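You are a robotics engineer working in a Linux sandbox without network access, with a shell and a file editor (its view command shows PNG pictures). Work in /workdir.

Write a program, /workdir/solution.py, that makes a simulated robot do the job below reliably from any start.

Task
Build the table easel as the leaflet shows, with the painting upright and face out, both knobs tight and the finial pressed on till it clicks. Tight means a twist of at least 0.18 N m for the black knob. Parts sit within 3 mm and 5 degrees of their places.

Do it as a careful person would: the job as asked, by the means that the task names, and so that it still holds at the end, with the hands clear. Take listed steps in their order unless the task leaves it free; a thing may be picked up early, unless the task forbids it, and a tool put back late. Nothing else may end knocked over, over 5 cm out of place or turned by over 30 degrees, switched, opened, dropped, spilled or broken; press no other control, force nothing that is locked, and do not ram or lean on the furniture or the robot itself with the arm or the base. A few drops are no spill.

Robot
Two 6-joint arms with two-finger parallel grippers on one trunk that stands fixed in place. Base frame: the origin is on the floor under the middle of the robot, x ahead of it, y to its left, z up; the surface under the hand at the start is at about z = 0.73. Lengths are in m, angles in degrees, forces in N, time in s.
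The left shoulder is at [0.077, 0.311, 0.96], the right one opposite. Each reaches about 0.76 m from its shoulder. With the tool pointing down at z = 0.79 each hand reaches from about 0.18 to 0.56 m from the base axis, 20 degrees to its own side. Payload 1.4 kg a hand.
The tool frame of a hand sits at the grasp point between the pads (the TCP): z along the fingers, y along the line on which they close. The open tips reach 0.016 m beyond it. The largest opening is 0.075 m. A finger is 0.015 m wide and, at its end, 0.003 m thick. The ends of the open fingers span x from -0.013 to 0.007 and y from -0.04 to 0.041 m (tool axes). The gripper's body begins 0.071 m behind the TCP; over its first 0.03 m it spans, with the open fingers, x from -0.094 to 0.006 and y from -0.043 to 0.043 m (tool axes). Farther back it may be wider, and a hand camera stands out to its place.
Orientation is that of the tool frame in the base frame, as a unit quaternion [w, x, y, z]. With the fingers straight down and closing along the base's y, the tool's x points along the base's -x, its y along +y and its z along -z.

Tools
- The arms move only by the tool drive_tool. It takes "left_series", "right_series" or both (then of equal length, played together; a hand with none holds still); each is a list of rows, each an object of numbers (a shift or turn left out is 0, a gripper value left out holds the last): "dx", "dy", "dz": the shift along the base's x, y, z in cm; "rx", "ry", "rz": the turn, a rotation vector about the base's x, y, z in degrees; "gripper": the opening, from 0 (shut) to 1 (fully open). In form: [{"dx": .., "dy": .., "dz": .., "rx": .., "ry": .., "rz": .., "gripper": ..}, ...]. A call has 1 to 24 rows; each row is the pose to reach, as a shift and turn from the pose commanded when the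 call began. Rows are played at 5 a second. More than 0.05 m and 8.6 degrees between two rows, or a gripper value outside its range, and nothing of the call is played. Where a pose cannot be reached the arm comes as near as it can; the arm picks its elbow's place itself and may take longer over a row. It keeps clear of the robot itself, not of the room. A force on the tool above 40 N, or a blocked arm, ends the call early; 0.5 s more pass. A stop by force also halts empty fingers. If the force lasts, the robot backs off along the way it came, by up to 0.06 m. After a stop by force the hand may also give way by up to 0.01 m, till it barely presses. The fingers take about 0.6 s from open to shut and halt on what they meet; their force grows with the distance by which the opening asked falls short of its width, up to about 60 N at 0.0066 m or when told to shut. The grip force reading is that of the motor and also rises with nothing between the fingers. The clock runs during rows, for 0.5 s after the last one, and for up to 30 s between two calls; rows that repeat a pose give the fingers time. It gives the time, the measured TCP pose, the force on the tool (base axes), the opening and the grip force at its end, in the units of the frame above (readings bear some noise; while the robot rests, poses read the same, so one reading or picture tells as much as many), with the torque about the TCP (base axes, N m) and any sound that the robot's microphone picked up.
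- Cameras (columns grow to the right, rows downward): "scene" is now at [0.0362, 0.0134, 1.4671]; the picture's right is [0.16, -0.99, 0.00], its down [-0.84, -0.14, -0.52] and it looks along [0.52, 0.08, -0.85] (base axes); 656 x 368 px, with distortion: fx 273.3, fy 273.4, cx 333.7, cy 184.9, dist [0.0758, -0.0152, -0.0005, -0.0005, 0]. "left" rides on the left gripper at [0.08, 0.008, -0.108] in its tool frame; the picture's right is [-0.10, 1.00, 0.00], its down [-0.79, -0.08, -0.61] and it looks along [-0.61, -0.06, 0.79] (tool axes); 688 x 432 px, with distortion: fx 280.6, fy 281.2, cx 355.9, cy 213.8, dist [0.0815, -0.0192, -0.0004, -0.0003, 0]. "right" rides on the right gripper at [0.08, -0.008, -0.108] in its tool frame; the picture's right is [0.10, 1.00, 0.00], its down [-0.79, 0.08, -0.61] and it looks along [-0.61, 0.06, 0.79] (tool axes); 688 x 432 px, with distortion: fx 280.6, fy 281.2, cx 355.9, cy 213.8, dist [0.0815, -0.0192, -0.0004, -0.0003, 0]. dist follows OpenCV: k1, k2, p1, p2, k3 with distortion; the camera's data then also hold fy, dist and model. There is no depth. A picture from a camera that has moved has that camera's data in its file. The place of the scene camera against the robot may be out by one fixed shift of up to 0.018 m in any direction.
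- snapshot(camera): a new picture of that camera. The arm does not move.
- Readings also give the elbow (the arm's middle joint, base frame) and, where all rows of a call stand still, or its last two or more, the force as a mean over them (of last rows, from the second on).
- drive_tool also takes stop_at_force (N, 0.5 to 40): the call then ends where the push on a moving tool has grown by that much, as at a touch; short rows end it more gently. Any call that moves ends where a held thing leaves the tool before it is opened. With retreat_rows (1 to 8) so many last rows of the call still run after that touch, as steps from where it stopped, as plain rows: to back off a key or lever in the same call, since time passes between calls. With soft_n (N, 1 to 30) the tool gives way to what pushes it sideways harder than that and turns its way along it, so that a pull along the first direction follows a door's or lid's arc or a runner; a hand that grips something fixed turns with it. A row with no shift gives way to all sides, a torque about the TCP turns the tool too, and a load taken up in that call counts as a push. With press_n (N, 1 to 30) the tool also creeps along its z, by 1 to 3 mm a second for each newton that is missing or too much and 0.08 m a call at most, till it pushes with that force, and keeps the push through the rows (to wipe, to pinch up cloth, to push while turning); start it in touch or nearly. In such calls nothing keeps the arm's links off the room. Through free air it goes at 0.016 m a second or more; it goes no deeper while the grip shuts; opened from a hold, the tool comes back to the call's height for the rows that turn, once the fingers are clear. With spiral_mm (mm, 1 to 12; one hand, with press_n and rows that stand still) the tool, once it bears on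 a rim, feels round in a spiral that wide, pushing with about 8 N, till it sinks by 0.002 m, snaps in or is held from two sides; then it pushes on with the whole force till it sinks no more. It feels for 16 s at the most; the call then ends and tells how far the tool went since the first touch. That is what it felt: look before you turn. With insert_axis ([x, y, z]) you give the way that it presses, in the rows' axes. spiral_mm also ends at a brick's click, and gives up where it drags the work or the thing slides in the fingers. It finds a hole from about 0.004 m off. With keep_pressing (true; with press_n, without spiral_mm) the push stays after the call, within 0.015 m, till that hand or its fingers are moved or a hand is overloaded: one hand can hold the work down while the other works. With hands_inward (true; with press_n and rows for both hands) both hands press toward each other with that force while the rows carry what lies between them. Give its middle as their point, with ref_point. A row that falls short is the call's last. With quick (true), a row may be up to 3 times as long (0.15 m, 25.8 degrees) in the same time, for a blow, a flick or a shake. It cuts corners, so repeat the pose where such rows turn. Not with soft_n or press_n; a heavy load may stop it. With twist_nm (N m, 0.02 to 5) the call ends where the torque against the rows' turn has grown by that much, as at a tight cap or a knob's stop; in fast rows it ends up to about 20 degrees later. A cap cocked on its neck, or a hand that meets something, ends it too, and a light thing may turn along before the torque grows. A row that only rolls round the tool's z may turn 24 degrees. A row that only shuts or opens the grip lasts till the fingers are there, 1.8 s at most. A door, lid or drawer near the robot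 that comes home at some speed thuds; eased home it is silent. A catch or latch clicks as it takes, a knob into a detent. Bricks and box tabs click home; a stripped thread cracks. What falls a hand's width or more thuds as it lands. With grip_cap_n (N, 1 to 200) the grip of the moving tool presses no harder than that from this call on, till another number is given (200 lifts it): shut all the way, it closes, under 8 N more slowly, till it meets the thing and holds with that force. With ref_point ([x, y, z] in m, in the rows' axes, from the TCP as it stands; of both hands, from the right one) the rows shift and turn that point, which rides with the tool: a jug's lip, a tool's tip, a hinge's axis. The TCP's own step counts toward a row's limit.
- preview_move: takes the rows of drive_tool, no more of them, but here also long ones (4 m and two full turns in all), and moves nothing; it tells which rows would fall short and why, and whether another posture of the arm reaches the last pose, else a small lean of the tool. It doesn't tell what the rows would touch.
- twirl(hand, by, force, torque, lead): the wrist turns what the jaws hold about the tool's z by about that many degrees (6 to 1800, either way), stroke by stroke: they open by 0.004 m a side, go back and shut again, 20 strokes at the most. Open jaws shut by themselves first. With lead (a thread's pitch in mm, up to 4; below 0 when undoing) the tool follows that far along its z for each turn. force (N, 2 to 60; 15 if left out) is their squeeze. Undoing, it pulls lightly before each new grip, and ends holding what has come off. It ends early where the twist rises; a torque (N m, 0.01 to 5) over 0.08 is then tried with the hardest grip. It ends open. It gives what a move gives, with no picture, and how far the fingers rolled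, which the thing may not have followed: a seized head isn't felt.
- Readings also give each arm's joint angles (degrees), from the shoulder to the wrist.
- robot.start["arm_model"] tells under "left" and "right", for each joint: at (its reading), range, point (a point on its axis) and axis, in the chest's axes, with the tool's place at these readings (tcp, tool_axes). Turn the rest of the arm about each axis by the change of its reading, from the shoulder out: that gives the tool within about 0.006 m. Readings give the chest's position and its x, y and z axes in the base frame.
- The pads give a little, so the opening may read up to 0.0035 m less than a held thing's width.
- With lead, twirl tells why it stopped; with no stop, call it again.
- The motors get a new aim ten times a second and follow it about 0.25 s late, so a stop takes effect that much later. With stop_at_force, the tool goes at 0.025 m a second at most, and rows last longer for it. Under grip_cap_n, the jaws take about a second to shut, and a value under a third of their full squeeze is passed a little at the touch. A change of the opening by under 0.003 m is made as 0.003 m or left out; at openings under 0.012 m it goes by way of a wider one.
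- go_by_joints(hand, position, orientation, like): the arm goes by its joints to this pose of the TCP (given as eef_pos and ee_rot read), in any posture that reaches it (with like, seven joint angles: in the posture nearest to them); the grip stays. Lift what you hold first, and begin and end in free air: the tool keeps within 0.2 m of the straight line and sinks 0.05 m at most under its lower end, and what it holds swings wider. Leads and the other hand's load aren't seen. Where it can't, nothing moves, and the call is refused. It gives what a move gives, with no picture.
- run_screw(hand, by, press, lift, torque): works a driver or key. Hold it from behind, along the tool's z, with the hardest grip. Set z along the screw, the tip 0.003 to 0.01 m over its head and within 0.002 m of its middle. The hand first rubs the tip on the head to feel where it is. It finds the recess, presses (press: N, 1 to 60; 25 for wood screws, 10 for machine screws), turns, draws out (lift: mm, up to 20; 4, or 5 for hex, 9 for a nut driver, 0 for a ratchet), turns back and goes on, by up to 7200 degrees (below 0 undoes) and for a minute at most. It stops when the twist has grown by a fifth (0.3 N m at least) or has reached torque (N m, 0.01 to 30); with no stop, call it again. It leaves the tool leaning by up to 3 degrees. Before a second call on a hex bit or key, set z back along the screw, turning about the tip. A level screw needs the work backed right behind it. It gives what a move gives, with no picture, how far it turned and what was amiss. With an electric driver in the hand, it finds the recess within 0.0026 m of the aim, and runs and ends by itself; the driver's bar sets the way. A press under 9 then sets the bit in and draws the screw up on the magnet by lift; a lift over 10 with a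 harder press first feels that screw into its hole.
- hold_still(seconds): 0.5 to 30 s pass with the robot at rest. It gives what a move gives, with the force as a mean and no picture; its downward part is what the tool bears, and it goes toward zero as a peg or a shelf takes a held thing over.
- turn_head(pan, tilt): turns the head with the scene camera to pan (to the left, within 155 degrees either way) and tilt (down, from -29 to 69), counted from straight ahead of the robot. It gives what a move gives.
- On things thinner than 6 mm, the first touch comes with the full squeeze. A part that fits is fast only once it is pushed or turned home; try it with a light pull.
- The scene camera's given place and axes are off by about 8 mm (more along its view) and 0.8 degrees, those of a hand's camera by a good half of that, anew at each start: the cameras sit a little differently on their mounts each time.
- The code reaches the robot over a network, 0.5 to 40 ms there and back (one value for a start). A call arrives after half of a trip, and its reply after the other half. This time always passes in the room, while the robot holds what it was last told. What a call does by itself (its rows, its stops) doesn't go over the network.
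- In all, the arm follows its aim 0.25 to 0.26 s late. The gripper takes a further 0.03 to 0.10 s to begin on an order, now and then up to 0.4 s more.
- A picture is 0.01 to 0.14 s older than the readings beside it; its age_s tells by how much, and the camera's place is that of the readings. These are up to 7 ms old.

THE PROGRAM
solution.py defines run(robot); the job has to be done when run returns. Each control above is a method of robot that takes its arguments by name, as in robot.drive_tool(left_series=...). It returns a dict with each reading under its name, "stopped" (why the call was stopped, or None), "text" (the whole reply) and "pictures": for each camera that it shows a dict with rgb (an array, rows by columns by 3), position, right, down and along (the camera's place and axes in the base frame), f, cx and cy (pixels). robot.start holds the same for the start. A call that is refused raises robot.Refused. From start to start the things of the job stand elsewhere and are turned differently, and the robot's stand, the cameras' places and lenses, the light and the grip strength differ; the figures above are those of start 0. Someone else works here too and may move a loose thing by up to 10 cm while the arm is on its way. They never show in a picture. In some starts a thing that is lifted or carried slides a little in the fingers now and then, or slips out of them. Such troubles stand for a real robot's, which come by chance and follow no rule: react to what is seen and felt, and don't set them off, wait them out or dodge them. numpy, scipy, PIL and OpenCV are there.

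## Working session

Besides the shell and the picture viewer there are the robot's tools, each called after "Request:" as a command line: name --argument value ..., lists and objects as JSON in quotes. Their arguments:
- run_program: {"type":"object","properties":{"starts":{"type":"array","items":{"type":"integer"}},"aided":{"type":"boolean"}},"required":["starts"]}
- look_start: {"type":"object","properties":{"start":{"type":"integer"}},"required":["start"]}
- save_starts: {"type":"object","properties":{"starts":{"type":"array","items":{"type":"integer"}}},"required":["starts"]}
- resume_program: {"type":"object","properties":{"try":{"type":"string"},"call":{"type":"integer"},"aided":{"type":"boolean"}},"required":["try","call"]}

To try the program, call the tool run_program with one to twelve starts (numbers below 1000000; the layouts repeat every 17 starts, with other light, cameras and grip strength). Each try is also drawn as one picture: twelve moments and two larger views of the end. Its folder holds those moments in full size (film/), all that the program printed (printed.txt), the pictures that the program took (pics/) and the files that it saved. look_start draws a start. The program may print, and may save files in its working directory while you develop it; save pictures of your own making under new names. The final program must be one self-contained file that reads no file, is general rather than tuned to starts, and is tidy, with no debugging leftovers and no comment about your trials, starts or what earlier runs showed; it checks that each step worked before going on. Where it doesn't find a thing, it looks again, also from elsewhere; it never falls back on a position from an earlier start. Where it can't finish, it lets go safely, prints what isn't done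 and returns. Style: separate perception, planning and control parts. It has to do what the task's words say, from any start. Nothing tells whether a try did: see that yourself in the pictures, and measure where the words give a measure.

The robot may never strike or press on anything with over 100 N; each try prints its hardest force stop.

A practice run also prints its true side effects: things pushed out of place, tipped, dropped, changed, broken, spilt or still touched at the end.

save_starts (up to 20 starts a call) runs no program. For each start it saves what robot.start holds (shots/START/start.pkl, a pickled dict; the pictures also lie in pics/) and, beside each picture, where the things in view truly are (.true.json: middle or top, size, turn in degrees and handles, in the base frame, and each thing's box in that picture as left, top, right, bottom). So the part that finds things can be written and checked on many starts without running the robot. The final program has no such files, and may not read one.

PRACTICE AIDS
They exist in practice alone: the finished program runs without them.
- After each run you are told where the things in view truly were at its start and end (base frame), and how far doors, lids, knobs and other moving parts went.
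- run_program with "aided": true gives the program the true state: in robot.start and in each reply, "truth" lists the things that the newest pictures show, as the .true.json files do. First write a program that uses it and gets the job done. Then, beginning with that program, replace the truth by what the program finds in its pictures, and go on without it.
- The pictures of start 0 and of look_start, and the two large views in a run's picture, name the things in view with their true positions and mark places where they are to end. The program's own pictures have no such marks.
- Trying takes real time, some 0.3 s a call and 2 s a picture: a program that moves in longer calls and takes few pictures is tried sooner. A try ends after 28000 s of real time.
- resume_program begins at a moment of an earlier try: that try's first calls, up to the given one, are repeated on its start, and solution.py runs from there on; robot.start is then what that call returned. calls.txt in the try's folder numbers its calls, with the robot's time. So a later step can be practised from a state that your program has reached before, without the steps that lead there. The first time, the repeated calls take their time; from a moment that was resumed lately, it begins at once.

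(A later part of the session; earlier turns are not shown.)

```bash
cd /workdir/dev; cat src/c1_parts.py src/b_shapes.py
```

```text
# ======================================================================
# The easel's parts: their shapes, how they rest, and where to grip them
# ======================================================================

TABLE_Z = 0.73
PITCH = 66
# The frame of the easel in that of its base: on top of the beam, z along the bars, -y to the front.
EASEL = shift(0, 7.4 * MM, 47.3 * MM) @ turn_x(-10 * DEG)


def at_mm(x=0.0, y=0.0, z=0.0):
    return shift(x * MM, y * MM, z * MM)


@dataclass(eq=False)
class Kind:
    """What is known of one kind of part.

    It may be put down in the first `steady` ones of its `rests`. Each grip is (middle in mm, closing axis, width in mm, cost).
    """
    name: str
    shape: Shape
    rests: list = field(default_factory=lambda: [np.eye(4)])
    twins: list = field(default_factory=lambda: [np.eye(4)])
    is_round: bool = False
    grips: list = field(default_factory=list)
    mass: float = 0.0
    steady: int = 1
    squeeze: float = 0.02

    def __post_init__(self):
        self.balls = self.shape.balls()
        self.rests = [self.set_down(rest) for rest in self.rests]

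    @property
    def lies_flat(self):
        return self.name in ("base", "tray", "board")

    @property
    def passable(self):
        """Whether two hands can hold it at once."""
        return self.shape.radius > 18 * MM and self.mass < 0.3

    def set_down(self, T):
        """That attitude, with the middle over the origin and the lowest point at z = 0."""
        middle = apply(T, self.shape.middle)
        return shift(-middle[0], -middle[1], -apply(T, self.shape.corners)[:, 2].min()) @ T

    def alike(self, step=15 * DEG):
        """The motions that leave the part looking as it did."""
        spins = [turn_z(a) for a in np.arange(0, 2 * math.pi - 1e-6, step)] if self.is_round else [np.eye(4)]
        return np.array([twin @ spin for twin in self.twins for spin in spins])


def make_base():
    shape = Shape().block(200, 170, 0, 13.6, colour="walnut", ends=(0.3, 0.5), trust=0.6)
    shape.label(rectangle(100.4, 14.3, 13.9, 0, -66), "brass").paint(None, (-53, -76, 10), (53, -56, 15))
    shape.block(188, 42, -42, 0, colour="beech", at=EASEL, ends=(0, 1))
    for x, width in ((-PITCH, 22.4), (0, 26.3), (PITCH, 22.4)):
        shape.slot(width, 16.3, -32, 0, x, at=EASEL, open_ends=(False, True))
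    grips = [(apply(EASEL, (x * MM, 0, -13 * MM)) / MM, EASEL[:3, 1], 42, abs(x) / 25) for x in range(-40, 41, 20)]
    return Kind("base", shape, grips=grips, mass=0.45)


def make_bar(name, width, length, tip_diameter, total):
    shape = Shape().body([rectangle(width - 3, 12.8, 0), rectangle(width, 15.8, 3), rectangle(width, 15.8, length - 6.7),
                          rectangle(width - 6.1, 10, length)], "beech")
    if name == "upright":
        shape.bore(10.3, -7.9, 7.9, at=at_mm(z=54) @ turn_x(90 * DEG))
    shape.lathe([(length, tip_diameter), (total - 1.2, tip_diameter), (total, tip_diameter - 2.4)], ends=(0, 1))
    grips = [((0, 0, z), axis, across, abs(z - 105) / 50)
             for z in range(75, 181, 15) for axis, across in ((X, width), (Y, 16))]
    return Kind(name, shape,
                rests=[turn_x(90 * DEG), turn_y(90 * DEG)], twins=[np.eye(4), turn_z(math.pi)], grips=grips, mass=0.06, steady=2)


def make_peg():
    shape = Shape().lathe([(-24, 6.6), (-22.5, 9.6), (22.5, 9.6), (24, 6.6)], colour="walnut")
    grips = [((0, 0, z), X, 9.7, cost) for z, cost in ((-21, 0.4), (-18, 0), (-14, 0), (0, 0))]
    return Kind("peg", shape, rests=[turn_x(90 * DEG)],
                twins=[np.eye(4), turn_x(math.pi)], is_round=True, grips=grips)


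def make_ledge():
    shape = Shape().block(188, 50, 0, 13.8, y=-8, colour="beech", ends=(1, [1, 1, 1, 0]))
    for x, width in ((-PITCH, 23.2), (0, 27.2), (PITCH, 23.2)):
        shape.slot(width, 17.2, 0, 13.8, x)
    shape.block(188, 6, 13.8, 20.5, y=-30, ends=(0, 1), trust=0.6)
    grips = [((x, -8, 8), Y, 50, abs(x) / 40) for x in range(-60, 61, 20)]
    grips += [((x, -28, 10.3), Z, 20.6, 0.3 + abs(x) / 40) for x in range(-60, 61, 30)]
    grips += [((x, 6, 7), Z, 14, 0.8) for x in (-33, 33)]
    return Kind("ledge", shape,
                rests=[np.eye(4), turn_x(90 * DEG), turn_x(-90 * DEG), turn_x(171 * DEG)], grips=grips, mass=0.08, steady=3)


def make_painting():
    shape = Shape().block(170, 15.7, 0, 110, colour="canvas", ends=(0.3, 1))
    shape.paint(None, (-86, -9, -1), (86, -7.5, 111))
    shape.paint("sky", (-86, -9, 80), (30, -7.5, 108)).paint("field", (-86, -9, 2), (86, -7.5, 32))
    grips = [((x, 0, 99), Y, 16, abs(x) / 50) for x in range(-70, 71, 14)]
    grips += [((x, 0, z), Y, 16, 2.0) for x in (-74, 74) for z in (30, 55, 80)]
    grips += [((x, 0, 11), Y, 16, 2.0) for x in (-40, 0, 40)]
    return Kind("painting", shape,
                rests=[np.eye(4), turn_x(-90 * DEG), turn_x(90 * DEG)], grips=grips, mass=0.06, squeeze=4 * MM)


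def make_holder():
    shape = Shape().block(47.8, 49.8, 0, 13.8, y=-8, colour="walnut", ends=([1, 1, 1, 0], 1)).slot(27.2, 17.2, 0, 13.8)
    shape.block(47.5, 5.8, -5.8, 0, y=-30, ends=(1, 0), trust=0.6)
    grips = [((0, y, 7), X, 48, abs(y + 8) / 30) for y in (-22, -8, 6)]
    grips += [((x, -8, 7), Y, 50, abs(x) / 30) for x in (-12, 0, 12)]
    return Kind("holder", shape,
                rests=[turn_y(math.pi), turn_x(-8 * DEG), turn_x(90 * DEG), turn_y(90 * DEG), turn_y(-90 * DEG)],
                grips=grips, mass=0.02, steady=5)


def make_rail():
    shape = Shape().block(172, 31.9, -6.9, 6.9, colour="beech").slot(27.2, 17.2, -6.9, 6.9)
    shape.bore(7.3, -6.9, 6.9, PITCH).bore(7.3, -6.9, 6.9, -PITCH)
    grips = [((x, 0, 0), Y, 32, x / 40) for x in (0, 20, 40, 60)] + [((x, 0, 0), Z, 14, 1.0) for x in (33,)]
    return Kind("rail", shape, rests=[np.eye(4), turn_x(90 * DEG)],
                twins=[np.eye(4), turn_z(math.pi), turn_x(math.pi), turn_y(math.pi)], grips=grips, mass=0.05)


def make_collar():
    shape = Shape().lathe([(-4.5, 19.9), (4.5, 19.9)], colour="brass").bore(6.7, -4.5, 4.5)
    return Kind("collar", shape, rests=[np.eye(4), turn_x(90 * DEG)],
                twins=[np.eye(4), turn_x(math.pi)], is_round=True,
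                grips=[((0, 0, z), X, 20, z / 5) for z in (0, 1.5, 3)] + [((0, 0, 0), Z, 9, 1.0)], mass=0.02)


def make_knob():
    shape = Shape().lathe([(0, 27.7), (14, 27.7), (15.5, 24.7)], colour="black")
    return Kind("knob", shape, rests=[np.eye(4), turn_x(math.pi), turn_x(90 * DEG)],
                is_round=True, grips=[((0, 0, 8), X, 28, 0), ((0, 0, 8), Z, 16, 1.0)], mass=0.01, steady=2)


def make_finial():
    shape = Shape().lathe([(0, 18), (11.6, 18), (13.9, 13.9)], colour="walnut", ends=(1, 0))
    shape.lathe([(13.9, 13.9), (22, 23.4), (27.2, 23.4), (30.6, 19.7), (36.8, 4.3)], colour="walnut", ends=(0, 1))
    return Kind("finial", shape, rests=[np.eye(4), turn_x(82 * DEG)],
                is_round=True, grips=[((0, 0, 24.5), X, 23.6, 0), ((0, 0, 6), X, 18, 0.2)], mass=0.01)


def make_tray():
    shape = Shape().block(300, 290, 0, 5.9, colour="birch", ends=(0.3, 1))
    for y in (-35, 35):
        shape.block(300, 9.8, 5.9, 14, y=y, ends=(0, 1), trust=0.4)
    return Kind("tray", shape, twins=[np.eye(4), turn_z(math.pi)])


def make_board():
    """The fittings board, with the pegs' cradles at -y and the painting's blocks at +x."""
    shape = Shape().block(280, 290, 0, 5.8, colour="birch", ends=(0.3, 1))
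    for x, (side, width, top) in itertools.product((-100, -50), ((-7, 3, 19), (0, 11, 14), (7, 3, 19))):
        shape.block(width, 20, 5.8, top, x + side, -100, trust=0)
    for y, side in itertools.product((-45, 45), (-12, 12)):
        shape.block(6, 20, 5.8, 34, 100 + side, y, trust=0)
    return Kind("board", shape)


KINDS = {kind.name: kind for kind in (
    make_base(), make_bar("upright", 22, 219, 5.8, 250), make_bar("mast", 26, 241, 8, 252), make_peg(), make_ledge(),
    make_painting(), make_holder(), make_rail(), make_collar(), make_knob(), make_finial(), make_tray(), make_board())}
# Where the board's cradles and blocks hold a part.
SEATS = {"peg": [at_mm(x, -100, 19) @ turn_x(90 * DEG) for x in (-100, -50)],
         "painting": [at_mm(100, 0, 6) @ turn_z(side * 90 * DEG) for side in (-1, 1)]}
HOW_MANY = {name: 2 if name in ("upright", "peg", "collar", "knob") else 1 for name in KINDS}


# ======================================================================
# Shapes: the edges that a camera sees, and the convex solids that hide them
# ======================================================================

COLOURS = ("beech", "birch", "walnut", "brass", "black", "canvas", "sky", "field", "green top", "blue top")


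def rectangle(width, depth, z, x=0.0, y=0.0):
    return np.array([[x + i * width / 2, y + j * depth / 2, z]
                     for i, j in ((1, -1), (1, 1), (-1, 1), (-1, -1))]) * MM


def circle(diameter, z, x=0.0, y=0.0, sides=24):
    a = np.arange(sides) * 2 * math.pi / sides
    r = diameter / 2 * (1 + (math.pi / sides) ** 2 / 3)
    return np.c_[x + r * np.cos(a), y + r * np.sin(a), np.full(sides, z)] * MM


def hull_planes(points):
    planes = ConvexHull(points).equations
    return planes[np.unique(planes.round(5), axis=0, return_index=True)[1]]


@dataclass(eq=False)
class Solid:
    """A convex piece: its corners, the planes that bound it, and those of its holes."""
    corners: np.ndarray
    planes: np.ndarray
    holes: list
    colour: str = None


class Shape:
    """A part's model. Its pieces are given as stacks of rings, in mm."""

    def __init__(self):
        self.start, self.end = np.zeros((0, 3)), np.zeros((0, 3))
        self.face_a, self.face_b = np.zeros((0, 3)), np.zeros((0, 3))
        self.sharp, self.line = np.zeros(0, bool), np.zeros(0, int)
        self.trust = np.zeros(0)
        self.solids = []
        self.corners, self.middle, self.radius = np.zeros((0, 3)), np.zeros(3), 0.0
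        self.skin, self.skin_normal = np.zeros((0, 3)), np.zeros((0, 3))
        self.skin_area, self.skin_colour = np.zeros(0), np.zeros(0, int)

    def _edges(self, start, end, face_a, face_b, sharp, trust, one_line):
        n = len(start)
        first = self.line.max() + 1 if len(self.line) else 0
        self.start, self.end = np.r_[self.start, start], np.r_[self.end, end]
        self.face_a = np.r_[self.face_a, np.broadcast_to(face_a, (n, 3))]
        self.face_b = np.r_[self.face_b, np.broadcast_to(face_b, (n, 3))]
        self.sharp = np.r_[self.sharp, np.broadcast_to(sharp, n)]
        self.trust = np.r_[self.trust, np.broadcast_to(trust, n)]
        self.line = np.r_[self.line, first + (np.arange(n) * 4 // n if one_line else np.arange(n))]

    @staticmethod
    def _sides(lower, upper):
        return unit(np.cross(np.roll(lower + upper, -1, 0) - lower - upper, upper - lower))

    def _cover(self, points, colour, count=360):
        """Strews points of one colour evenly over a convex piece."""
        hull = ConvexHull(points)
        a, b, c = points[hull.simplices].transpose(1, 0, 2)
        area = np.cumsum(np.linalg.norm(np.cross(b - a, c - a), axis=1))
        k = np.arange(count)
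        facet = np.searchsorted(area, (k + 0.5) / count * area[-1])
        u, v = np.sqrt(k * 0.7549 % 1)[:, None], (k * 0.5698 % 1)[:, None]
        self.skin = np.r_[self.skin, (1 - u) * a[facet] + u * (1 - v) * b[facet] + u * v * c[facet]]
        self.skin_normal = np.r_[self.skin_normal, hull.equations[facet, :3]]
        self.skin_area = np.r_[self.skin_area, np.full(count, hull.area / count)]
        self.skin_colour = np.r_[self.skin_colour, np.full(count, COLOURS.index(colour))]

    def paint(self, colour, low, high):
        """Gives the skin within a box (mm) another colour, or none."""
        inside = np.all((self.skin >= np.multiply(low, MM)) & (self.skin <= np.multiply(high, MM)), axis=1)
        self.skin_colour[inside] = COLOURS.index(colour) if colour else -1
        return self

    def body(self, rings, colour=None, at=np.eye(4), ends=(1, 1), trust=1.0):
        """A convex piece; `ends` tells how far to trust its two end rims."""
        rings = [apply(at, r) for r in rings]
        is_round = len(rings[0]) > 4
        sides = [self._sides(a, b) for a, b in zip(rings, rings[1:])]
        for a, b, n in zip(rings, rings[1:], sides):
            self._edges(a, b, np.roll(n, 1, 0), n, not is_round, trust, is_round)
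        faces = [-at[:3, 2]] + sides + [at[:3, 2]]
        rims = [ends[0]] + [1] * (len(rings) - 2) + [ends[1]]
        for ring, a, b, rim in zip(rings, faces, faces[1:], rims):
            if np.any(rim):
                crease = np.sum(a * b * np.ones_like(ring), axis=1) < math.cos(50 * DEG)
                self._edges(ring, np.roll(ring, -1, 0), a, b, crease, np.multiply(rim, trust), is_round)
        points = np.concatenate([r[::2] if is_round else r for r in rings])
        self.solids.append(Solid(points, hull_planes(points), [], colour))
        self.corners = np.r_[self.corners, points]
        self.middle = (self.corners.min(0) + self.corners.max(0)) / 2
        self.radius = np.linalg.norm(self.corners - self.middle, axis=1).max()
        if colour:
            self._cover(points, colour)
        return self

    def hole(self, lower, upper, at=np.eye(4), open_ends=(True, True)):
        """A hole through the last piece."""
        lower, upper = apply(at, lower), apply(at, upper)
        wall = -self._sides(lower, upper)
        for ring, out, is_open in zip((lower, upper), (-at[:3, 2], at[:3, 2]), open_ends):
            if is_open:
                self._edges(ring, np.roll(ring, -1, 0), wall, out, True, 1.0, len(ring) > 4)
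        every = 2 if len(lower) > 4 else 1
        planes = hull_planes(np.r_[lower[::every], upper[::every]])
        self.solids[-1].holes.append(planes)
        self.skin_colour[np.all(self.skin @ planes[:, :3].T + planes[:, 3] < MM, axis=1)] = -1
        return self

    def label(self, ring, colour):
        """A flat label on an upward face."""
        self._edges(ring, np.roll(ring, -1, 0), Z, Z, True, 1.0, False)
        points = np.r_[ring, ring - 0.05 * MM * Z]
        self.solids.append(Solid(points, hull_planes(points), [], colour))
        return self

    def block(self, width, depth, z0, z1, x=0.0, y=0.0, **options):
        return self.body([rectangle(width, depth, z, x, y) for z in (z0, z1)], **options)

    def lathe(self, profile, **options):
        return self.body([circle(d, z) for z, d in profile], **options)

    def slot(self, width, depth, z0, z1, x=0.0, **options):
        return self.hole(rectangle(width, depth, z0, x), rectangle(width, depth, z1, x), **options)

    def bore(self, diameter, z0, z1, x=0.0, **options):
        return self.hole(circle(diameter, z0, x), circle(diameter, z1, x), **options)

    @property
    def colours(self):
        return np.unique(self.skin_colour[self.skin_colour >= 0])

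    def balls(self):
        """Balls (x, y, z, radius) that roughly fill the shape."""
        balls = []
        for solid in self.solids:
            low, high = solid.corners.min(0), solid.corners.max(0)
            radius = (high - low).min() / 2
            counts = np.ceil((high - low - 2 * radius) / max(1.5 * radius, 12 * MM) - 1e-6).astype(int) + 1
            axes = [np.linspace(a + radius, b - radius, n) for a, b, n in zip(low, high, counts)]
            balls += [(*centre, radius) for centre in itertools.product(*axes)]
        return np.array(balls)

    def hides(self, eye, points):
        """Which of the points (own axes) lie behind this shape, seen from the eye."""
        rays = points - eye
        reach = np.linalg.norm(rays, axis=1)
        hidden = np.zeros(len(points), bool)

        def span(planes, rays, enter, leave):
            slope = rays @ planes[:, :3].T
            slope[np.abs(slope) < 1e-12] = 1e-12
            t = -(planes[:, :3] @ eye + planes[:, 3]) / slope
            return (np.maximum(enter, np.where(slope < 0, t, -np.inf).max(1)),
                    np.minimum(leave, np.where(slope > 0, t, np.inf).min(1)))

        for solid in self.solids:
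            enter, leave = span(solid.planes, rays, 0.0, 1.0)
            inside = leave - enter
            hit = np.flatnonzero(inside > 0)
            for hole in solid.holes if len(hit) else ():
                a, b = span(hole, rays[hit], enter[hit], leave[hit])
                inside[hit] -= np.maximum(b - a, 0)
            hidden |= inside * reach > 0.6 * MM
        return hidden
```

```bash
cd /workdir/dev; cat src/i_motion.py src/j_routes.py
```

```text
# ======================================================================
# Planning, part 2: paths, and places from which to look
# ======================================================================

PARKED = np.array([-23, 0, 92, 78, 90, -20]) * DEG
RAISED = np.array([0, -20, 85, 55, 90, 0]) * DEG
JOINT_REACH = np.array([0.45, 0.5, 0.4, 0.28, 0.22, 0.13])
LEEWAY = 18 * MM


class Setback(Exception):
    """Something did not go as planned; the message tells what."""


class Stopped(Setback):
    """The robot has ended a call early."""


class Missing(Setback):
    def __init__(self, thing, what="is not where it was"):
        super().__init__(f"the {thing.kind.name} {what}")
        self.thing = thing


class Slipped(Missing):
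    def __init__(self, thing):
        super().__init__(thing, "slipped out of the fingers")


def join_trees(ends, targets, advance):
    """Grows a tree of ways from each end toward the targets, till they meet; gives the whole way."""
    trees = [[[end]] for end in ends]

    def grow(tree, target):
        way = tree[np.linalg.norm(([way[-1] for way in tree] - target) * JOINT_REACH, axis=1).argmin()]
        tree.append(way + [advance(way[-1], target)])
        return tree[-1]

    for k, target in enumerate([ends[1], *targets]):
        first = grow(trees[k % 2], target)
        second = grow(trees[1 - k % 2], first[-1])
        if second[-1] is first[-1]:
            return (first + second[-2::-1])[::1 - 2 * (k % 2)]
    return None


def straightened(way, is_free):
    """Leaves out corners of a way, and draws the others in."""
    way = list(way)
    for share in (0.5, 0.25, 0.25, 0.0):
        k = 1
        while k < len(way) - 1:
            if is_free(way[k - 1], way[k + 1]):
                del way[k]
                continue
            for pull in ((way[k - 1] + way[k + 1]) / 2, way[k - 1], way[k + 1]) if share else ():
                corner = way[k] + share * (pull - way[k])
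                if is_free(way[k - 1], corner) and is_free(corner, way[k + 1]):
                    way[k] = corner
            k += 1
    return np.array(way)


class MotionPlanner:
    def __init__(self, world):
        self.world = world
        self.random = np.random.default_rng(0)

    def space(self, without=None, arm=None, more=()):
        """The room and all things at rest, maybe without one of them and with one arm and its load."""
        things = [thing for thing in self.world.things if thing.known and thing is not without and thing.holder in (None, arm)]
        placed = self.world.room + [(thing.shape, thing.pose) for thing in things] + list(more)
        return Space(placed + (arm_shapes(arm.frames, arm.opening) if arm else []), self.world.clutter)

    def body(self, hand):
        """The balls of a hand and of what it holds."""
        held = self.world.held_by(hand)
        return np.concatenate([hand_balls(hand.opening)] + ([place_balls(held.local, held.kind.balls)] if held else []))

    def clearance(self, hand, q, space, table=True):
        return space.clearance(arm_balls(hand.frames_at(q), self.body(hand)), table=table)

    def detours(self, hand, start, goal, count):
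        """Postures to go by: the two ends lifted and drawn back, and others between and around them."""
        normal = self.random.normal
        tools = tool_at(hand.name, np.array([start, goal]))[self.random.integers(2, size=count)]
        back = np.abs(normal(size=(count, 1))) * 0.06 * tools[:, :3, 2]
        aside = np.c_[normal(size=(count, 2)) * 0.04, np.abs(normal(size=count)) * 0.2]
        tools[:, :3, 3] += aside * self.random.random((count, 1)) - back
        between = start + self.random.random((count, 1)) * (goal - start)
        between += self.random.random((count, 1)) * (RAISED - between) * (0, 1, 1, 0.5, 0.5, 0) + normal(size=(count, 6)) * 18 * DEG
        postures = np.r_[joints_for(hand.name, tools), between]
        return self.random.permutation(postures[joint_room(postures) > 3 * DEG])

    def path(self, hand, goal):
        """Postures between which the arm can go straight to the goal, clear of everything, or None."""
        if not np.all(np.isfinite(goal)):
            raise Setback(f"the {hand.name} arm cannot reach that far")
        space = self.space(arm=self.world.other(hand))
        ends = np.array([hand.q, goal])
        at_ends = self.clearance(hand, ends, space)

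        def advance(a, b, leeway):
            """The farthest posture on the straight way from a to b that the arm gets to."""
            postures = np.linspace(a, b, 2 + int(np.abs(a - b) @ JOINT_REACH / 0.012))
            away = np.linalg.norm((postures[:, None] - ends) * JOINT_REACH, axis=2)
            needed = np.minimum((at_ends - 1.5 * MM + 5 * leeway * away).min(1), leeway)
            for k in range(0, len(postures), 14):
                blocked = self.clearance(hand, postures[k:k + 14], space) <= needed[k:k + 14]
                if blocked.any():
                    return postures[max(k + blocked.argmax() - 3, 0)]
            return b

        for count, leeway in ((40, 1.5 * LEEWAY), (150, LEEWAY), (200, 0.7 * LEEWAY), (300, 0.45 * LEEWAY)):
            way = join_trees(ends, self.detours(hand, *ends, count), functools.partial(advance, leeway=leeway))
            if way is not None:
                return straightened(way, lambda a, b: advance(a, b, leeway) is b)[1:]
        return None

    def way_out(self, hand, length):
        """The pose to which an open hand best draws back from what it has let go."""
        tool, space = hand.pose, self.space(arm=self.world.other(hand))
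        x, _, z = tool[:3, :3].T
        ways = unit([-z, -z + 0.5 * x, -z - 0.5 * x, -z + 0.6 * Z, -z + 2 * Z, Z])
        for share in (1, 0.7, 0.45):
            tools = np.array([[shift(*way * share * length * t) @ tool for t in (0.2, 0.4, 0.7, 1)] for way in ways])
            good = np.flatnonzero(joint_room(hand.rough_joints(tools)).min(1) > min(2 * DEG, joint_room(hand.q) - 0.7 * DEG))
            if len(good):
                gaps = space.clearance(arm_balls(hand.frames_for(tools[good]), self.body(hand)), 0.01)
                return tools[good[np.argmax(gaps.min(1) + 0.2 * gaps.mean(1) + 1.5 * MM * (good == 0))], -1]
        return tool

    def in_the_way(self, hand, tools):
        """Whether the other arm is too near to where this one would be with its tool at some poses."""
        other, frames = self.world.other(hand), hand.frames_for(np.array(tools))
        balls = arm_balls(frames[np.isfinite(frames).all((1, 2, 3))], self.body(hand))
        return Space(arm_shapes(other.frames, other.opening)).clearance(balls, table=False).min(initial=1) < LEEWAY

    def outlooks(self, hand, focus, space, distances, count):
        """Free postures, unlike each other, in which the hand's camera has the focus in plain sight."""
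        tries = 6000
        toward = unit(self.random.normal(size=(tries, 3)))
        toward[:, 2] = np.abs(toward[:, 2])
        distance = self.random.uniform(*distances, (tries, 1))
        aside = np.c_[self.random.uniform(-0.5, 0.5, tries), self.random.uniform(-0.5, -0.1, tries), np.ones(tries)]
        cameras = frame(-toward, self.random.normal(size=(tries, 3)), focus + toward * distance) @ inverse(frame(aside, X))
        postures = hand.rough_joints(cameras @ inverse(hand.camera.local))
        good = np.flatnonzero(joint_room(postures) > 5 * DEG)[:900]
        sight = focus + toward[good, None] * np.linspace(0.045, distance[good, 0], 10, axis=1)[..., None]
        good = good[space.clearance(np.concatenate([sight, np.zeros(sight.shape[:2] + (1,))], 2), clutter=False) > 3 * MM]
        good = good[self.clearance(hand, postures[good], space) > 1.4 * LEEWAY] if len(good) else good
        effort = distance[good, 0] + 0.05 * np.linalg.norm((postures[good] - hand.q) * JOINT_REACH, axis=1)
        return postures[good[distinct(toward[good], -effort, 0.3, count)]]

    def best_outlook(self, hand, nodes, focus, doubt, space, distances=(0.13, 0.27)):
        """The posture whose picture of the nodes would leave the least doubt(covariance), and that doubt."""
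        now, best = hand.q, (None, math.inf)
        for posture in [now] + list(self.outlooks(hand, focus, space, distances, 14)):
            hand.q = posture
            view = View(self.world, hand.lens, hand.camera)
            view.aim(spread(0.7, 0.15))
            left = doubt(view.promise(nodes)) * (1 + 0.3 * np.linalg.norm((posture - now) * JOINT_REACH))
            best = min(best, (posture, left), key=lambda pair: pair[1])
        hand.q = now
        return best

    def sight(self, lens, camera, unseen, points):
        """How well (0 to 1) a camera at that pose sees each point, and from which direction."""
        local = apply(inverse(camera), points)
        way, distance = unit(camera[:3, 3] - points), np.linalg.norm(local, axis=1)
        pixels = lens.project(local)
        seen = (local[:, 2] > 0.05) & lens.inside(pixels, 20) & ~unseen.take(lens.index_of(pixels))
        for thing in self.world.things:
            if thing.known and apply(thing.pose, thing.shape.corners)[:, 2].max() > TABLE_Z + 0.045:
                back = inverse(thing.pose)
                seen &= ~thing.shape.hides(apply(back, camera[:3, 3]), apply(back, points))
        return seen * np.clip(way[:, 2] / 0.8, 0, 1) * np.minimum(0.3 / distance, 1) ** 2, way

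    def best_overview(self, hand, points, shots):
        """The posture whose picture adds the most to what the shots show of some points, and how much that is."""
        earlier = [self.sight(shot.picture, shot.pose, shot.unseen, points) for shot in shots]
        fingers = grown(hand.lens.silhouette(hand_shapes(inverse(hand.camera.local), hand.opening)[:3]), 12)

        def gain(posture):
            quality, way = self.sight(hand.lens, hand.frames_at(posture)[6] @ hand.camera.local, fingers, points)
            for seen, before in earlier:
                quality = quality * (1 - seen * (0.5 + 0.5 * np.exp(-np.sum((way - before) ** 2, 1) / 0.4 ** 2)))
            return quality.sum() / (1 + 0.15 * np.linalg.norm((posture - hand.q) * JOINT_REACH))

        need = np.prod([1 - 0.6 * seen for seen, _ in earlier], 0) * np.exp(-np.linalg.norm(points - hand.shoulder.pose[:3, 3], axis=1) / 0.15)
        space = self.space(arm=self.world.other(hand))
        postures = [posture for focus in self.random.choice(points, 4, p=need / need.sum())
                    for posture in self.outlooks(hand, focus, space, (0.22, 0.42), 30)]
        return max(((posture, gain(posture)) for posture in postures), key=lambda pair: pair[1], default=(None, 0.0))
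# ======================================================================
# Planning, part 3: which hand takes a part how, and whether it has to change hands
# ======================================================================

BACK_OFF = 40 * MM
STAND_OFF = 22 * MM
TAKING_SLACK = 12 * MM
LEAVING_SLACK = 7 * MM
DEAD_END = 12.0


@dataclass(eq=False)
class Berth:
    """Where a part is taken or put: its pose (or several), the shift that brings it clear, and extra costs."""
    pose: np.ndarray
    clear: np.ndarray
    slack: float
    weigh: object = None
    grasps: dict = None

    @property
    def stations(self):
        """The tool's way: (motion in the room, motion in its own axes, slack of the fingers). The first three are its ends."""
        count = math.ceil(np.linalg.norm(self.clear) / 0.03)
        return ([(np.eye(4), shift(z=-back), self.slack) for back in (0, BACK_OFF)]
                + [(shift(*self.clear * k / count), np.eye(4), 0.0) for k in range(count, 0, -1)])


@dataclass(eq=False)
class Route:
    """The grasp to begin with, and the part's next pose: its goal, a meeting with the other hand, or the table."""
    cost: float
    hand: Hand
    grasp: Grasps
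    then: str
    pose: np.ndarray
    next_grasp: Grasps = None


def resting(T, kind):
    return Berth(T, Z * (0.045 if kind.name == "painting" else 0.03), TAKING_SLACK)


def stroke_lengths(cost):
    """For each spin of a round part, how many further ones, clockwise, are workable too."""
    workable, length = np.isfinite(cost), np.zeros(cost.shape, int)
    for k in range(1, 14):
        workable = workable & np.isfinite(np.roll(cost, k, axis=-2))
        length += workable
    return length


def goal_of(step, easel):
    """The berth at which a step's part is let go."""
    out = easel[:3, :3] @ step.out

    def weigh(tools, cost):
        slant = 1 + tools[..., :3, :3] @ unit(TOOL_OFFSET) @ out
        if step.kind.name == "knob":
            length = stroke_lengths(cost)
            return np.where(length >= 4, cost + 10 / np.maximum(length, 1) + slant, np.inf)
        return cost + 3 * slant if step.kind.name in ("peg", "finial") else cost

    return Berth(easel @ step.lifted(0), out * (step.travel + STAND_OFF), LEAVING_SLACK, weigh)


def room_cost(room):
    return 0.9 * np.exp(-room / (12 * DEG))


def gap_cost(gap):
    return 1.2 * np.exp(-gap / (2.5 * MM))


def cheapest(routes):
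    return min((route for route in routes if route), key=lambda route: route.cost, default=None)


class RoutePlanner(MotionPlanner):
    def rate(self, hand, kind, grasps, berth, space, lenient=False):
        """The cost of working at the berth, for each of its poses, each look-alike pose and each grasp."""
        tools = berth.pose[..., None, None, :, :] @ kind.alike()[:, None] @ grasps.tool
        flat, width = tools.reshape(-1, 4, 4), np.broadcast_to(grasps.width, tools.shape[:-2]).ravel()
        stations = berth.stations
        room, gap = np.full((2, len(flat)), np.inf)
        live = np.arange(len(flat))
        for before, after, _ in stations[:3]:
            postures = hand.rough_joints(before @ flat[live] @ after)
            room[live] = np.minimum(room[live], joint_room(postures))
            live = live[room[live] > (0.5 if lenient else 4) * DEG]
        for every, (before, after, slack) in itertools.product((7, 1), stations):
            for across in np.unique(width[live]):
                some = live[width[live] == across]
                frames = hand.frames_for(before @ flat[some] @ after)
                balls = hand_balls(min(across + slack, FULL_OPENING))[::-every]
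                gap[some] = np.minimum(gap[some], space.clearance(arm_balls(frames, balls), 0.012))
            live = live[gap[live] > (-1.5 if lenient else 1.0) * MM]
        cost = np.full(len(flat), np.inf)
        cost[live] = room_cost(room[live]) + gap_cost(gap[live])
        cost = cost.reshape(tools.shape[:-2])
        return berth.weigh(tools, cost) if berth.weigh else cost

    def takers(self, thing, space):
        """For each hand, the grasps by which it can take the part where it lies, or the one it has."""
        if thing.holder:
            grasp = Grasps(inverse(thing.local)[None], np.array([thing.width]), np.zeros(1))
            return {hand: grasp.pick(slice(int(hand is thing.holder))) for hand in self.world.hands.values()}
        grasps, alike, found = grasps_of(thing.kind), thing.kind.alike(), {}
        for hand in self.world.hands.values():
            cost = self.rate(hand, thing.kind, grasps, resting(thing.pose, thing.kind), space)
            found[hand] = Grasps(alike[cost.argmin(0)] @ grasps.tool, grasps.width, None).costing(grasps.cost + cost.min(0))
        return found

    def finishers(self, kind, goal, space):
        """For each hand, the grasps by which it can put the part at the goal."""
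        if goal.grasps is None:
            grasps = grasps_of(kind)
            goal.grasps = {hand: grasps.costing(grasps.cost + self.rate(hand, kind, grasps, goal, space).min(0))
                           for hand in self.world.hands.values()}
        return goal.grasps

    def direct(self, hand, kind, grasps, goal, space, lenient):
        if not len(grasps):
            return None
        cost = self.rate(hand, kind, grasps, goal, space, lenient) + grasps.cost
        like, best = np.unravel_index(cost.argmin(), cost.shape)
        if np.isfinite(cost.min()):
            return Route(cost.min(), hand, grasps.pick([best]), "goal", goal.pose @ kind.alike()[like])

    @functools.cache
    def meeting_postures(self, hand):
        """Postures that put a hand where the other one can come, too."""
        postures = self.random.uniform(JOINT_LOW, JOINT_HIGH, (400000, 6))
        postures = postures[(joint_room(postures) > 14 * DEG) & (np.abs(postures[:, 0] - 25 * DEG) < 65 * DEG)]
        x, y, z = tool_at(hand.name, postures)[:, :3, 3].T
        return postures[(np.abs(x - 0.4) < 0.16) & (np.abs(y) < 0.25) & (np.abs(z - 1.0) < 0.17)][:2500]

    def by_other_hand(self, giver, kind, gives, takes, space):
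        """The best way to pass the part from one hand to the other."""
        taker, drawn_back = self.world.other(giver), shift(z=-BACK_OFF)
        if not len(gives) or not len(takes):
            return None
        postures = self.meeting_postures(giver)
        postures = postures[space.clearance(arm_balls(giver.frames_at(postures), hand_balls(0.05)[::-3]), 0.05) > 2.5 * LEEWAY]
        tools = giver.frames_at(postures)[:, 6]
        own_room = np.minimum(joint_room(postures), joint_room(giver.rough_joints(tools @ drawn_back)))
        gives, takes = gives.variety(24), takes.variety(60).moved(kind.alike(30 * DEG))
        options = []
        for a, (give, width, cost) in enumerate(zip(gives.tool, gives.width, gives.cost)):
            hand = Space(hand_shapes(give, width + LEAVING_SLACK))
            gap = np.array([hand.clearance(place_balls(takes.tool, hand_balls(across + TAKING_SLACK)), 0.02, table=False)
                            for across in (takes.width.min(), takes.width.max())]).min(0)
            fitting = takes.costing(np.where(gap > 4 * MM, takes.cost + np.exp(-gap / (8 * MM)), np.inf)).variety(10)
            for b, take in enumerate(fitting.tool):
                second = tools @ inverse(give) @ take
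                room = np.minimum(own_room, joint_room(taker.rough_joints(second)))
                live = np.flatnonzero(room > 7 * DEG)
                room = np.minimum(room[live], joint_room(taker.rough_joints(second[live] @ drawn_back)))
                live, room = live[room > 7 * DEG], room[room > 7 * DEG]
                total = cost + fitting.cost[b] + room_cost(room) + 2 * (tools[live, 2, 3] - 0.85)
                options += [(total[k], a, fitting.pick([b]), live[k]) for k in np.argsort(total)[:4]]
        for cost, a, take, k in sorted(options, key=lambda option: option[0])[:120]:
            part = tools[k] @ inverse(gives.tool[a])
            frames = taker.frames_for(part @ take.tool @ np.array([np.eye(4), drawn_back]))
            first = Space(arm_shapes(giver.frames_at(postures[k]), gives.width[a])[2:])
            balls = arm_balls(frames, hand_balls(FULL_OPENING))
            if (min(space.clearance(balls, 0.05).min(), space.clearance(place_balls(part, kind.balls), 0.05)) > 2 * LEEWAY
                    and first.clearance(arm_balls(frames, BODY_BALLS)).min() > 12 * MM):
                return Route(cost + 2.0, giver, gives.pick([a]), "other hand", part, take)

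    def there_and_back(self, hand, kind, gives, finishes, space):
        """A way to pass the part to the other hand, so that this one can take it anew."""
        between, routes = grasps_of(kind).variety(40), []
        for k in range(len(between) if len(gives) and len(finishes) else 0):
            back = self.by_other_hand(self.world.other(hand), kind, between.pick([k]), finishes, space)
            there = back and self.by_other_hand(hand, kind, gives, between.pick([k]), space)
            if there:
                there.cost += back.cost
                routes.append(there)
        return cheapest(routes)

    def free_spots(self, kind, space, count):
        """Poses in which the part could lie on the bare table."""
        spots = np.array([shift(x, y, TABLE_Z) @ turn_z(yaw) @ kind.rests[int(rest * kind.steady)] for x, y, yaw, rest in
                          self.random.uniform((0.22, -0.45, 0, 0), (0.52, 0.45, 2 * math.pi, 1), (12 * count, 4))])
        return spots[space.clearance(place_balls(spots, kind.balls), table=False) > 0.02][:count]

    def by_table(self, kind, takers, finishers, space):
        """The best way to put the part down so that it can be taken anew, if possible by one of the finishers."""
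        spots = self.free_spots(kind, space, 30 if kind.is_round else 150)
        if not len(spots):
            return None
        berth, onward, routes = resting(spots, kind), np.full(len(spots), DEAD_END), []
        for hand, grasps in finishers.items():
            if len(grasps):
                grasps = grasps.variety(20)
                onward = np.minimum(onward, (self.rate(hand, kind, grasps, berth, space) + grasps.cost).min((1, 2)))
        for hand, grasps in takers.items():
            if len(grasps):
                grasps = grasps.variety(20)
                cost = self.rate(hand, kind, grasps, berth, space) + grasps.cost + onward[:, None, None]
                spot, like, best = np.unravel_index(cost.argmin(), cost.shape)
                if np.isfinite(cost.min()):
                    routes.append(Route(cost.min() + 1.5, hand, grasps.pick([best]), "table", spots[spot] @ kind.alike()[like]))
        return cheapest(routes)

    def route(self, thing, goal):
        """The best way to get the part from where it is to the goal, or None."""
        kind, space = thing.kind, self.space(without=thing)
        takers = self.takers(thing, space)
        best = cheapest(self.direct(hand, kind, grasps, goal, space, thing.holder is not None) for hand, grasps in takers.items())
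        if best is None or (best.cost > 4.5 and not thing.holder):
            finishers = self.finishers(kind, goal, space)
            best = cheapest([best, self.by_table(kind, takers, finishers, space)] + [
                self.by_other_hand(hand, kind, grasps, finishers[self.world.other(hand)], space)
                for hand, grasps in takers.items() if kind.passable])
            if kind.passable and (best is None or best.cost > DEAD_END):
                best = cheapest([best] + [self.there_and_back(hand, kind, grasps, finishers[hand], space)
                                          for hand, grasps in takers.items()])
        return best

    def best_finisher(self, thing):
        """The hand that can best work on a part that sits in the easel, the tool's pose in the part's axes, and the width."""
        goal = goal_of(thing.place, self.world.one("base").pose @ EASEL)
        hand, grasps = min(self.finishers(thing.kind, goal, self.space(without=thing)).items(),
                           key=lambda pair: pair[1].cost.min(initial=np.inf))
        if not len(grasps):
            raise Setback(f"no hand can reach the {thing.place.name}")
        return hand, grasps.tool[0], grasps.width[0]

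    def easiest(self, things, goal):
        """That one of some like parts which is the easiest to get to the goal, and its route."""
        routes = {thing: self.route(thing, goal) for thing in things}
        best = cheapest(routes.values())
        if best is None:
            raise Setback(f"no hand can reach the {things[0].kind.name}")
        return next(thing for thing in things if routes[thing] is best), best
```

```bash
cd /workdir/dev; cat devtail.py r5.py lk.py; cat src/h_space.py | sed -n 1,90p
```

```text
import pickle, base64, zlib, time, traceback
np.set_printoptions(precision=2, suppress=True, linewidth=200)
TRACE = []
CLOCK = [0.0]
LOG = [None]
def note(*a): print("%6.1f" % CLOCK[0], *a, flush=True, file=LOG[0])
def six(d): return "[%.1f %.1f %.1f|%.1f %.1f %.1f]" % (*(d[:3] * 1e3), *(d[3:] / DEG))
def dump(w):
    idx = lambda n: None if n is None else w.nodes.index(n)
    return dict(cov=w.cov.copy(), local=[None if n.local is None else n.local.copy() for n in w.nodes], parent=[idx(getattr(n, "parent", None)) for n in w.nodes],
                things=[(None if t.place is None else STEPS.index(t.place), t.width) for t in w.things],
                hands={k: (h.q, h.came_from, h.opening, h.load, dict(h.lens.__dict__)) for k, h in w.hands.items()},
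                fast=[t.fast for t in w.things], clutter=getattr(getattr(w, "clutter", None), "heights", None))
def load(w, d):
    n = len(d["cov"]); w.cov = np.zeros_like(w.cov); w.cov[:n, :n] = d["cov"]
    for n, l, p in zip(w.nodes, d["local"], d["parent"]):
        n.local = l
        if not isinstance(n, Hand): n.parent = None if p is None else w.nodes[p]
    for t, (p, wd) in zip(w.things, d["things"]): t.place, t.width = None if p is None else STEPS[p], wd
    for k, h in w.hands.items():
        h.q, h.came_from, h.opening, h.load, L = d["hands"][k]; h.lens = Lens.__new__(Lens); h.lens.__dict__.update(L)
    for t, f in zip(w.things, d.get("fast", ())): t.fast = f
    if d.get("clutter") is not None: w.clutter = Clutter(d["clutter"])
    return w
class Proxy:
    def __init__(s, r): LOG[0] = open("log.txt", "w"); s._r = r; s.start = r.start; s.Refused = r.Refused; s.count = 0; s.truth = r.start.get("truth")
    def __getattr__(s, k):
        def f(*a, **kw):
            r = getattr(s._r, k)(*a, **kw); s.count += 1; CLOCK[0] = r.get("clock", CLOCK[0])
            if r.get("truth"): s.truth = r["truth"]; TRACE.append(("truth", s.count, r["truth"]))
            snd = [l for l in r.get("text", "").split("\n") if "sound" in l.lower() or "heard" in l.lower() or "click" in l.lower() or "thud" in l.lower()]
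            if snd: note("  SOUND", snd)
            return r
        return f
def checkpoint(rig, tag, **more):
    pickle.dump(dict(world=dump(rig.world), aim={h.name: a for h, a in rig.aim.items()}, trim={h.name: a for h, a in rig.trim.items()}, count=rig.robot.count, **more), open("cp%04d.pkl" % rig.robot.count, "wb"))
    note("CHECKPOINT", rig.robot.count, tag)
def resume(rig):
    d = pickle.loads(zlib.decompress(base64.b64decode(RESUME))); load(rig.world, d["world"]); rig.robot.count = d["count"]
    for k, h in rig.world.hands.items(): rig.aim[h], rig.trim[h] = d["aim"][k], d["trim"][k]
    return d
def save_trace():
    for t in TRACE:
        if t[0] == "look": t[2]["cov"] = t[2]["cov"].astype(np.float64)
        if t[0] == "move": t[7].pop("pictures", None); t[7].pop("truth", None)
    pickle.dump(TRACE, open("trace.pkl", "wb"))
DEPTH = [0]
def _logged(name, describe):
    plain = getattr(World, name)
    def f(w, *a, **k):
        if not DEPTH[0] and getattr(w, "logged", False) and a[0] is not w.lens and "match_loosely" not in [x.name for x in traceback.extract_stack(limit=3)]: TRACE.append(("op", name, w.nodes.index(a[0])) + describe(w, *a, **k))
        DEPTH[0] += 1
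        try: return plain(w, *a, **k)
        finally: DEPTH[0] -= 1
    setattr(World, name, f)
_ix = lambda w, n: None if n is None else w.nodes.index(n)
_logged("put", lambda w, n, T, c, parent=None, tied_to=None: (T if T is None or tied_to is None else inverse(tied_to.pose) @ T, c, _ix(w, parent), _ix(w, tied_to)))
_logged("loosen", lambda w, n, c: (c,))
_logged("relabel", lambda w, n, m: (m,))
_logged("arm_moved", lambda w, n, q, c: (q, c))
def run(robot):
    try:
        job=Job(Proxy(robot));job.world.logged=True
        if RESUME: job.site=resume(job.rig).get('site')
        job.run();checkpoint(job.rig,'end')
        for st in STEPS[1:]:
            t=job.world.at(st)
            if t: note('FINAL',st.name,six(step_between(job.base.pose@EASEL@st.place,t.pose)))
    except Exception: traceback.print_exc(file=__import__('sys').stdout)
    save_trace()
from tools import *
import sys
def looks(run):
    tr=pickle.load(open(f'/workdir/runs/{run}/trace.pkl','rb'));return {t[4]:t for t in tr if t[0]=='look'}
def files(run):
    fs=[f for f in sorted(glob.glob(f'/workdir/runs/{run}/pics/*.png'),key=lambda f:int(f.split('/')[-1].split('_')[0])) if not f.split('/')[-1].startswith('000')]
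    ns=[int(l.split()[0]) for l in open(f'/workdir/runs/{run}/calls.txt') if 'snapshot' in l]
    return dict(zip(ns[::-1],fs[::-1]))
def load_picture(f):
    d=json.load(open(f[:-4]+'.json'));d['rgb']=cv2.imread(f)[:,:,::-1].copy();return Picture(d)
def view_of(run,L,n):
    t=L[n];w=load(World(),t[2]);h=w.hands[t[1]];f=files(run)[n];assert t[1] in f
    return View(w,load_picture(f),h.camera),[w.things[i] for i in t[3]]
if __name__=='__main__':
    run=sys.argv[1];L=looks(run);ims=[];ns=list(map(int,sys.argv[2:]))
    for n in ns:
        v,wanted=view_of(run,L,n);w=v.world
        near=[t for t in w.things if t.known and np.linalg.norm(t.middle-v.pose[:3,3])<0.4+t.shape.radius]
        f=v.match(near);ims.append(draw(v,near,marks=f))
    sheet(ims,'/tmp/lk.png',2,1.0,ns)
# ======================================================================
# Planning, part 1: obstacles and grasps
# ======================================================================

class Space:
    """The obstacles of one moment, from (shape, pose) pairs and maybe the clutter."""

    def __init__(self, placed, clutter=None):
        self.solids, self.clutter = [], clutter
        for shape, T in placed:
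            for solid in shape.solids:
                corners, normals = apply(T, solid.corners), solid.planes[:, :3] @ T[:3, :3].T
                self.solids.append((corners.min(0), corners.max(0), normals.T.astype(np.float32),
                                    (solid.planes[:, 3] - normals @ T[:3, 3]).astype(np.float32)))

    def clearance(self, balls, enough=0.03, table=True, clutter=True):
        """For each set of balls (... x m x 4), about how far it is from any obstacle, up to `enough`."""
        flat = balls.reshape(-1, 4).astype(np.float32)
        x, y, z, r = np.ascontiguousarray(flat.T)
        gap = np.minimum(z - r - TABLE_Z, enough) if table else np.full(len(r), enough)
        if clutter and self.clutter:
            gap = np.minimum(gap, self.clutter.gaps(x, y, z) - r)
        reach = r + enough
        lows, highs = (x - reach, y - reach, z - reach), (x + reach, y + reach, z + reach)
        least, most = np.array([a.min(initial=9) for a in lows]), np.array([a.max(initial=-9) for a in highs])
        for low, high, normals, offsets in self.solids:
            if np.any(least > high) or np.any(most < low):
                continue
            near = np.flatnonzero((lows[2] < high[2]) & (lows[1] < high[1]) & (highs[1] > low[1]))
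            near = near[(lows[0][near] < high[0]) & (highs[0][near] > low[0]) & (highs[2][near] > low[2])]
            gap[near] = np.minimum(gap[near], (flat[near, :3] @ normals + offsets).max(1, initial=-9) - r[near])
        return gap.reshape(balls.shape[:-1]).min(-1)


@dataclass(eq=False)
class Grasps:
    """Parallel arrays: the tool's pose in the part's axes, the width gripped, and a cost."""
    tool: np.ndarray
    width: np.ndarray
    cost: np.ndarray

    def __len__(self):
        return len(self.cost)

    def pick(self, which):
        return Grasps(self.tool[which], self.width[which], self.cost[which])

    def costing(self, cost):
        """Those with a finite cost, cheapest first."""
        return Grasps(self.tool, self.width, cost).pick(np.argsort(cost)[:np.isfinite(cost).sum()])

    @property
    def traits(self):
        return np.c_[self.tool[:, :3, 3] / 0.03, self.tool[:, :3, 2] / 0.35, self.tool[:, :3, 1] / 0.5]

    def variety(self, count):
        """Some of the cheapest ones, no two of them much alike."""
        return self.pick(np.array(distinct(self.traits, -self.cost, 1.0, count), int))

    def moved(self, motions):
        """Each of them after each of the motions."""
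        tools = (motions[None] @ self.tool[:, None]).reshape(-1, 4, 4)
        return Grasps(tools, np.repeat(self.width, len(motions)), np.repeat(self.cost, len(motions)))


# Where on the pad a grip's middle may lie (x and z in mm), and at what cost.
PAD_SPOTS = ((-5, 2, 0.0), (-3, 7, 0.25), (-1, 10.5, 0.7), (0, 13, 1.1), (3, 12.8, 1.3))


@functools.cache
def grasps_of(kind):
    """All the ways in which a hand can hold that kind of part."""
    tools, widths, costs = [], [], []
    own = Space([(kind.shape, np.eye(4))])
    for middle, axis, width, cost in kind.grips:
        start = frame(axis, X if abs(axis[2]) > 0.9 else Z, np.multiply(middle, MM))
        for flip, (x, z, pad_cost) in itertools.product((1,) if kind.is_round and axis[2] == 0 else (1, -1), PAD_SPOTS):
            around = np.array([start @ turn_z(a) @ turn_x(flip * 90 * DEG) @ turn_y(90 * DEG) @ at_mm(-x, 0, -z)
                               for a in np.arange(0, 360, 7.5) * DEG])
            balls = place_balls(around, hand_balls((width + 8) * MM))
            fits = own.clearance(balls, table=False) > 2 * MM
            tools += list(around[fits])
            widths += [width * MM] * fits.sum()
            costs += [cost + pad_cost] * fits.sum()
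    return Grasps(np.array(tools), np.array(widths), np.array(costs))
```

```bash
cd /workdir; grep -n "#499\|#49[0-9]\|#50[0-9]" runs/026_start0/log.txt | cut -c1-220; echo; grep -n -B6 -A4 "#384" runs/026_start2/log.txt | cut -c1-220; echo;  grep -n -B8 -A3 "grip 0.0174" runs/026_start2/log.txt | cut -c1-220
```

```text
528: 887.8   look right #491 4 bad: [] [('knob', 0.87, '[-0.2 -0.2 0.5|-0.5 0.3 0.1]')]
552: 897.3   look right #494 3 bad: [] [('knob', 0.8, '[-0.1 -0.3 -0.0|0.3 -0.0 0.1]')]
554: 905.0   look right #499 4 bad: ['knob'] [('knob', 0.0, '[-1.0 0.5 -0.0|0.1 0.2 -0.1]')]

389- 743.7   reach [-0.7 0.4 -0.4|0.2 0.3 -0.0]
390- 744.7   grip 0.0493 0.05 55.1
391- 746.8   look left #378 3 bad: [] [('ledge', 0.84, '[-0.2 0.3 -0.3|0.1 -0.1 -0.2]')]
392- 746.8  route ledge 7.5 left other hand [41. -8. 19.] [ 0. -0. -1.] [ 0. -1.  0.] [ 0.54 -0.03  0.88]
393- 754.2   look left #380 10 bad: [] [('ledge', 0.88, '[-0.1 0.1 0.1|0.2 0.1 0.0]')]
394- 759.2   look right #382 5 bad: [] [('ledge', 0.83, '[0.1 0.1 0.6|-0.3 -0.3 0.1]')]
395: 761.2   look right #384 6 bad: ['ledge'] [('ledge', 0.0, '[-0.1 0.1 -0.3|0.1 0.0 0.0]')]
396- 761.2 SETBACK the ledge is not where it was
397- 761.2 STEP ledge
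398- 761.2  route ledge 7.5 left other hand [41. -8. 19.] [ 0.  0. -1.] [ 0. -1. -0.] [ 0.54 -0.03  0.88]
399- 770.7   look left #387 9 bad: [] [('ledge', 0.88, '[-0.2 0.1 -0.1|0.5 0.3 0.1]')]

270- 516.0   look left #255 7 bad: [] [('upright', 0.92, '[0.1 1.2 -0.3|-0.3 -0.1 0.1]')]
271- 516.0   placed [0.0 0.4 0.0|0.0 0.0 0.4]
272- 516.0 CHECKPOINT 255 right upright
273- 516.0 STEP left peg
274- 516.0  route peg 4.6 right other hand [ -0.   7. -22.] [ 0.   -0.99  0.13] [ 1. -0. -0.] [0.5  0.07 0.95]
275- 527.2   look right #258 9 bad: [] [('peg', 0.75, '[-0.4 -0.0 -0.1|0.1 0.2 -0.3]')]
276- 529.3   look right #260 8 bad: ['tray'] [('peg', 0.73, '[-1.0 -0.2 0.1|0.1 -0.2 -0.2]')]
277- 533.1   reach [-0.8 -0.2 -0.8|0.1 -0.1 0.0]
278: 534.0   grip 0.0174 0.0097 55.0
279- 538.0 SETBACK the peg is not where it was
280- 538.0 STEP left peg
281- 541.4   overview left 0.665
```

```bash
cd /workdir/dev; python lk.py 026_start0 494 499 && cp /tmp/lk.png /tmp/a.png; python lk.py 026_start2 382 384 258 260 && cp /tmp/lk.png /tmp/b.png; sed -n 552,556p ../runs/026_start0/log.txt | cut -c1-200
```

```text
 897.3   look right #494 3 bad: [] [('knob', 0.8, '[-0.1 -0.3 -0.0|0.3 -0.0 0.1]')]
 901.5   put down [0.0 -0.1 -0.1|-0.5 -0.0 -0.0]
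 905.0   look right #499 4 bad: ['knob'] [('knob', 0.0, '[-1.0 0.5 -0.0|0.1 0.2 -0.1]')]
 905.0 CHECKPOINT 499 end
 905.0 FINAL mast [0.2 -0.0 0.2|-0.3 -0.2 0.1]
```

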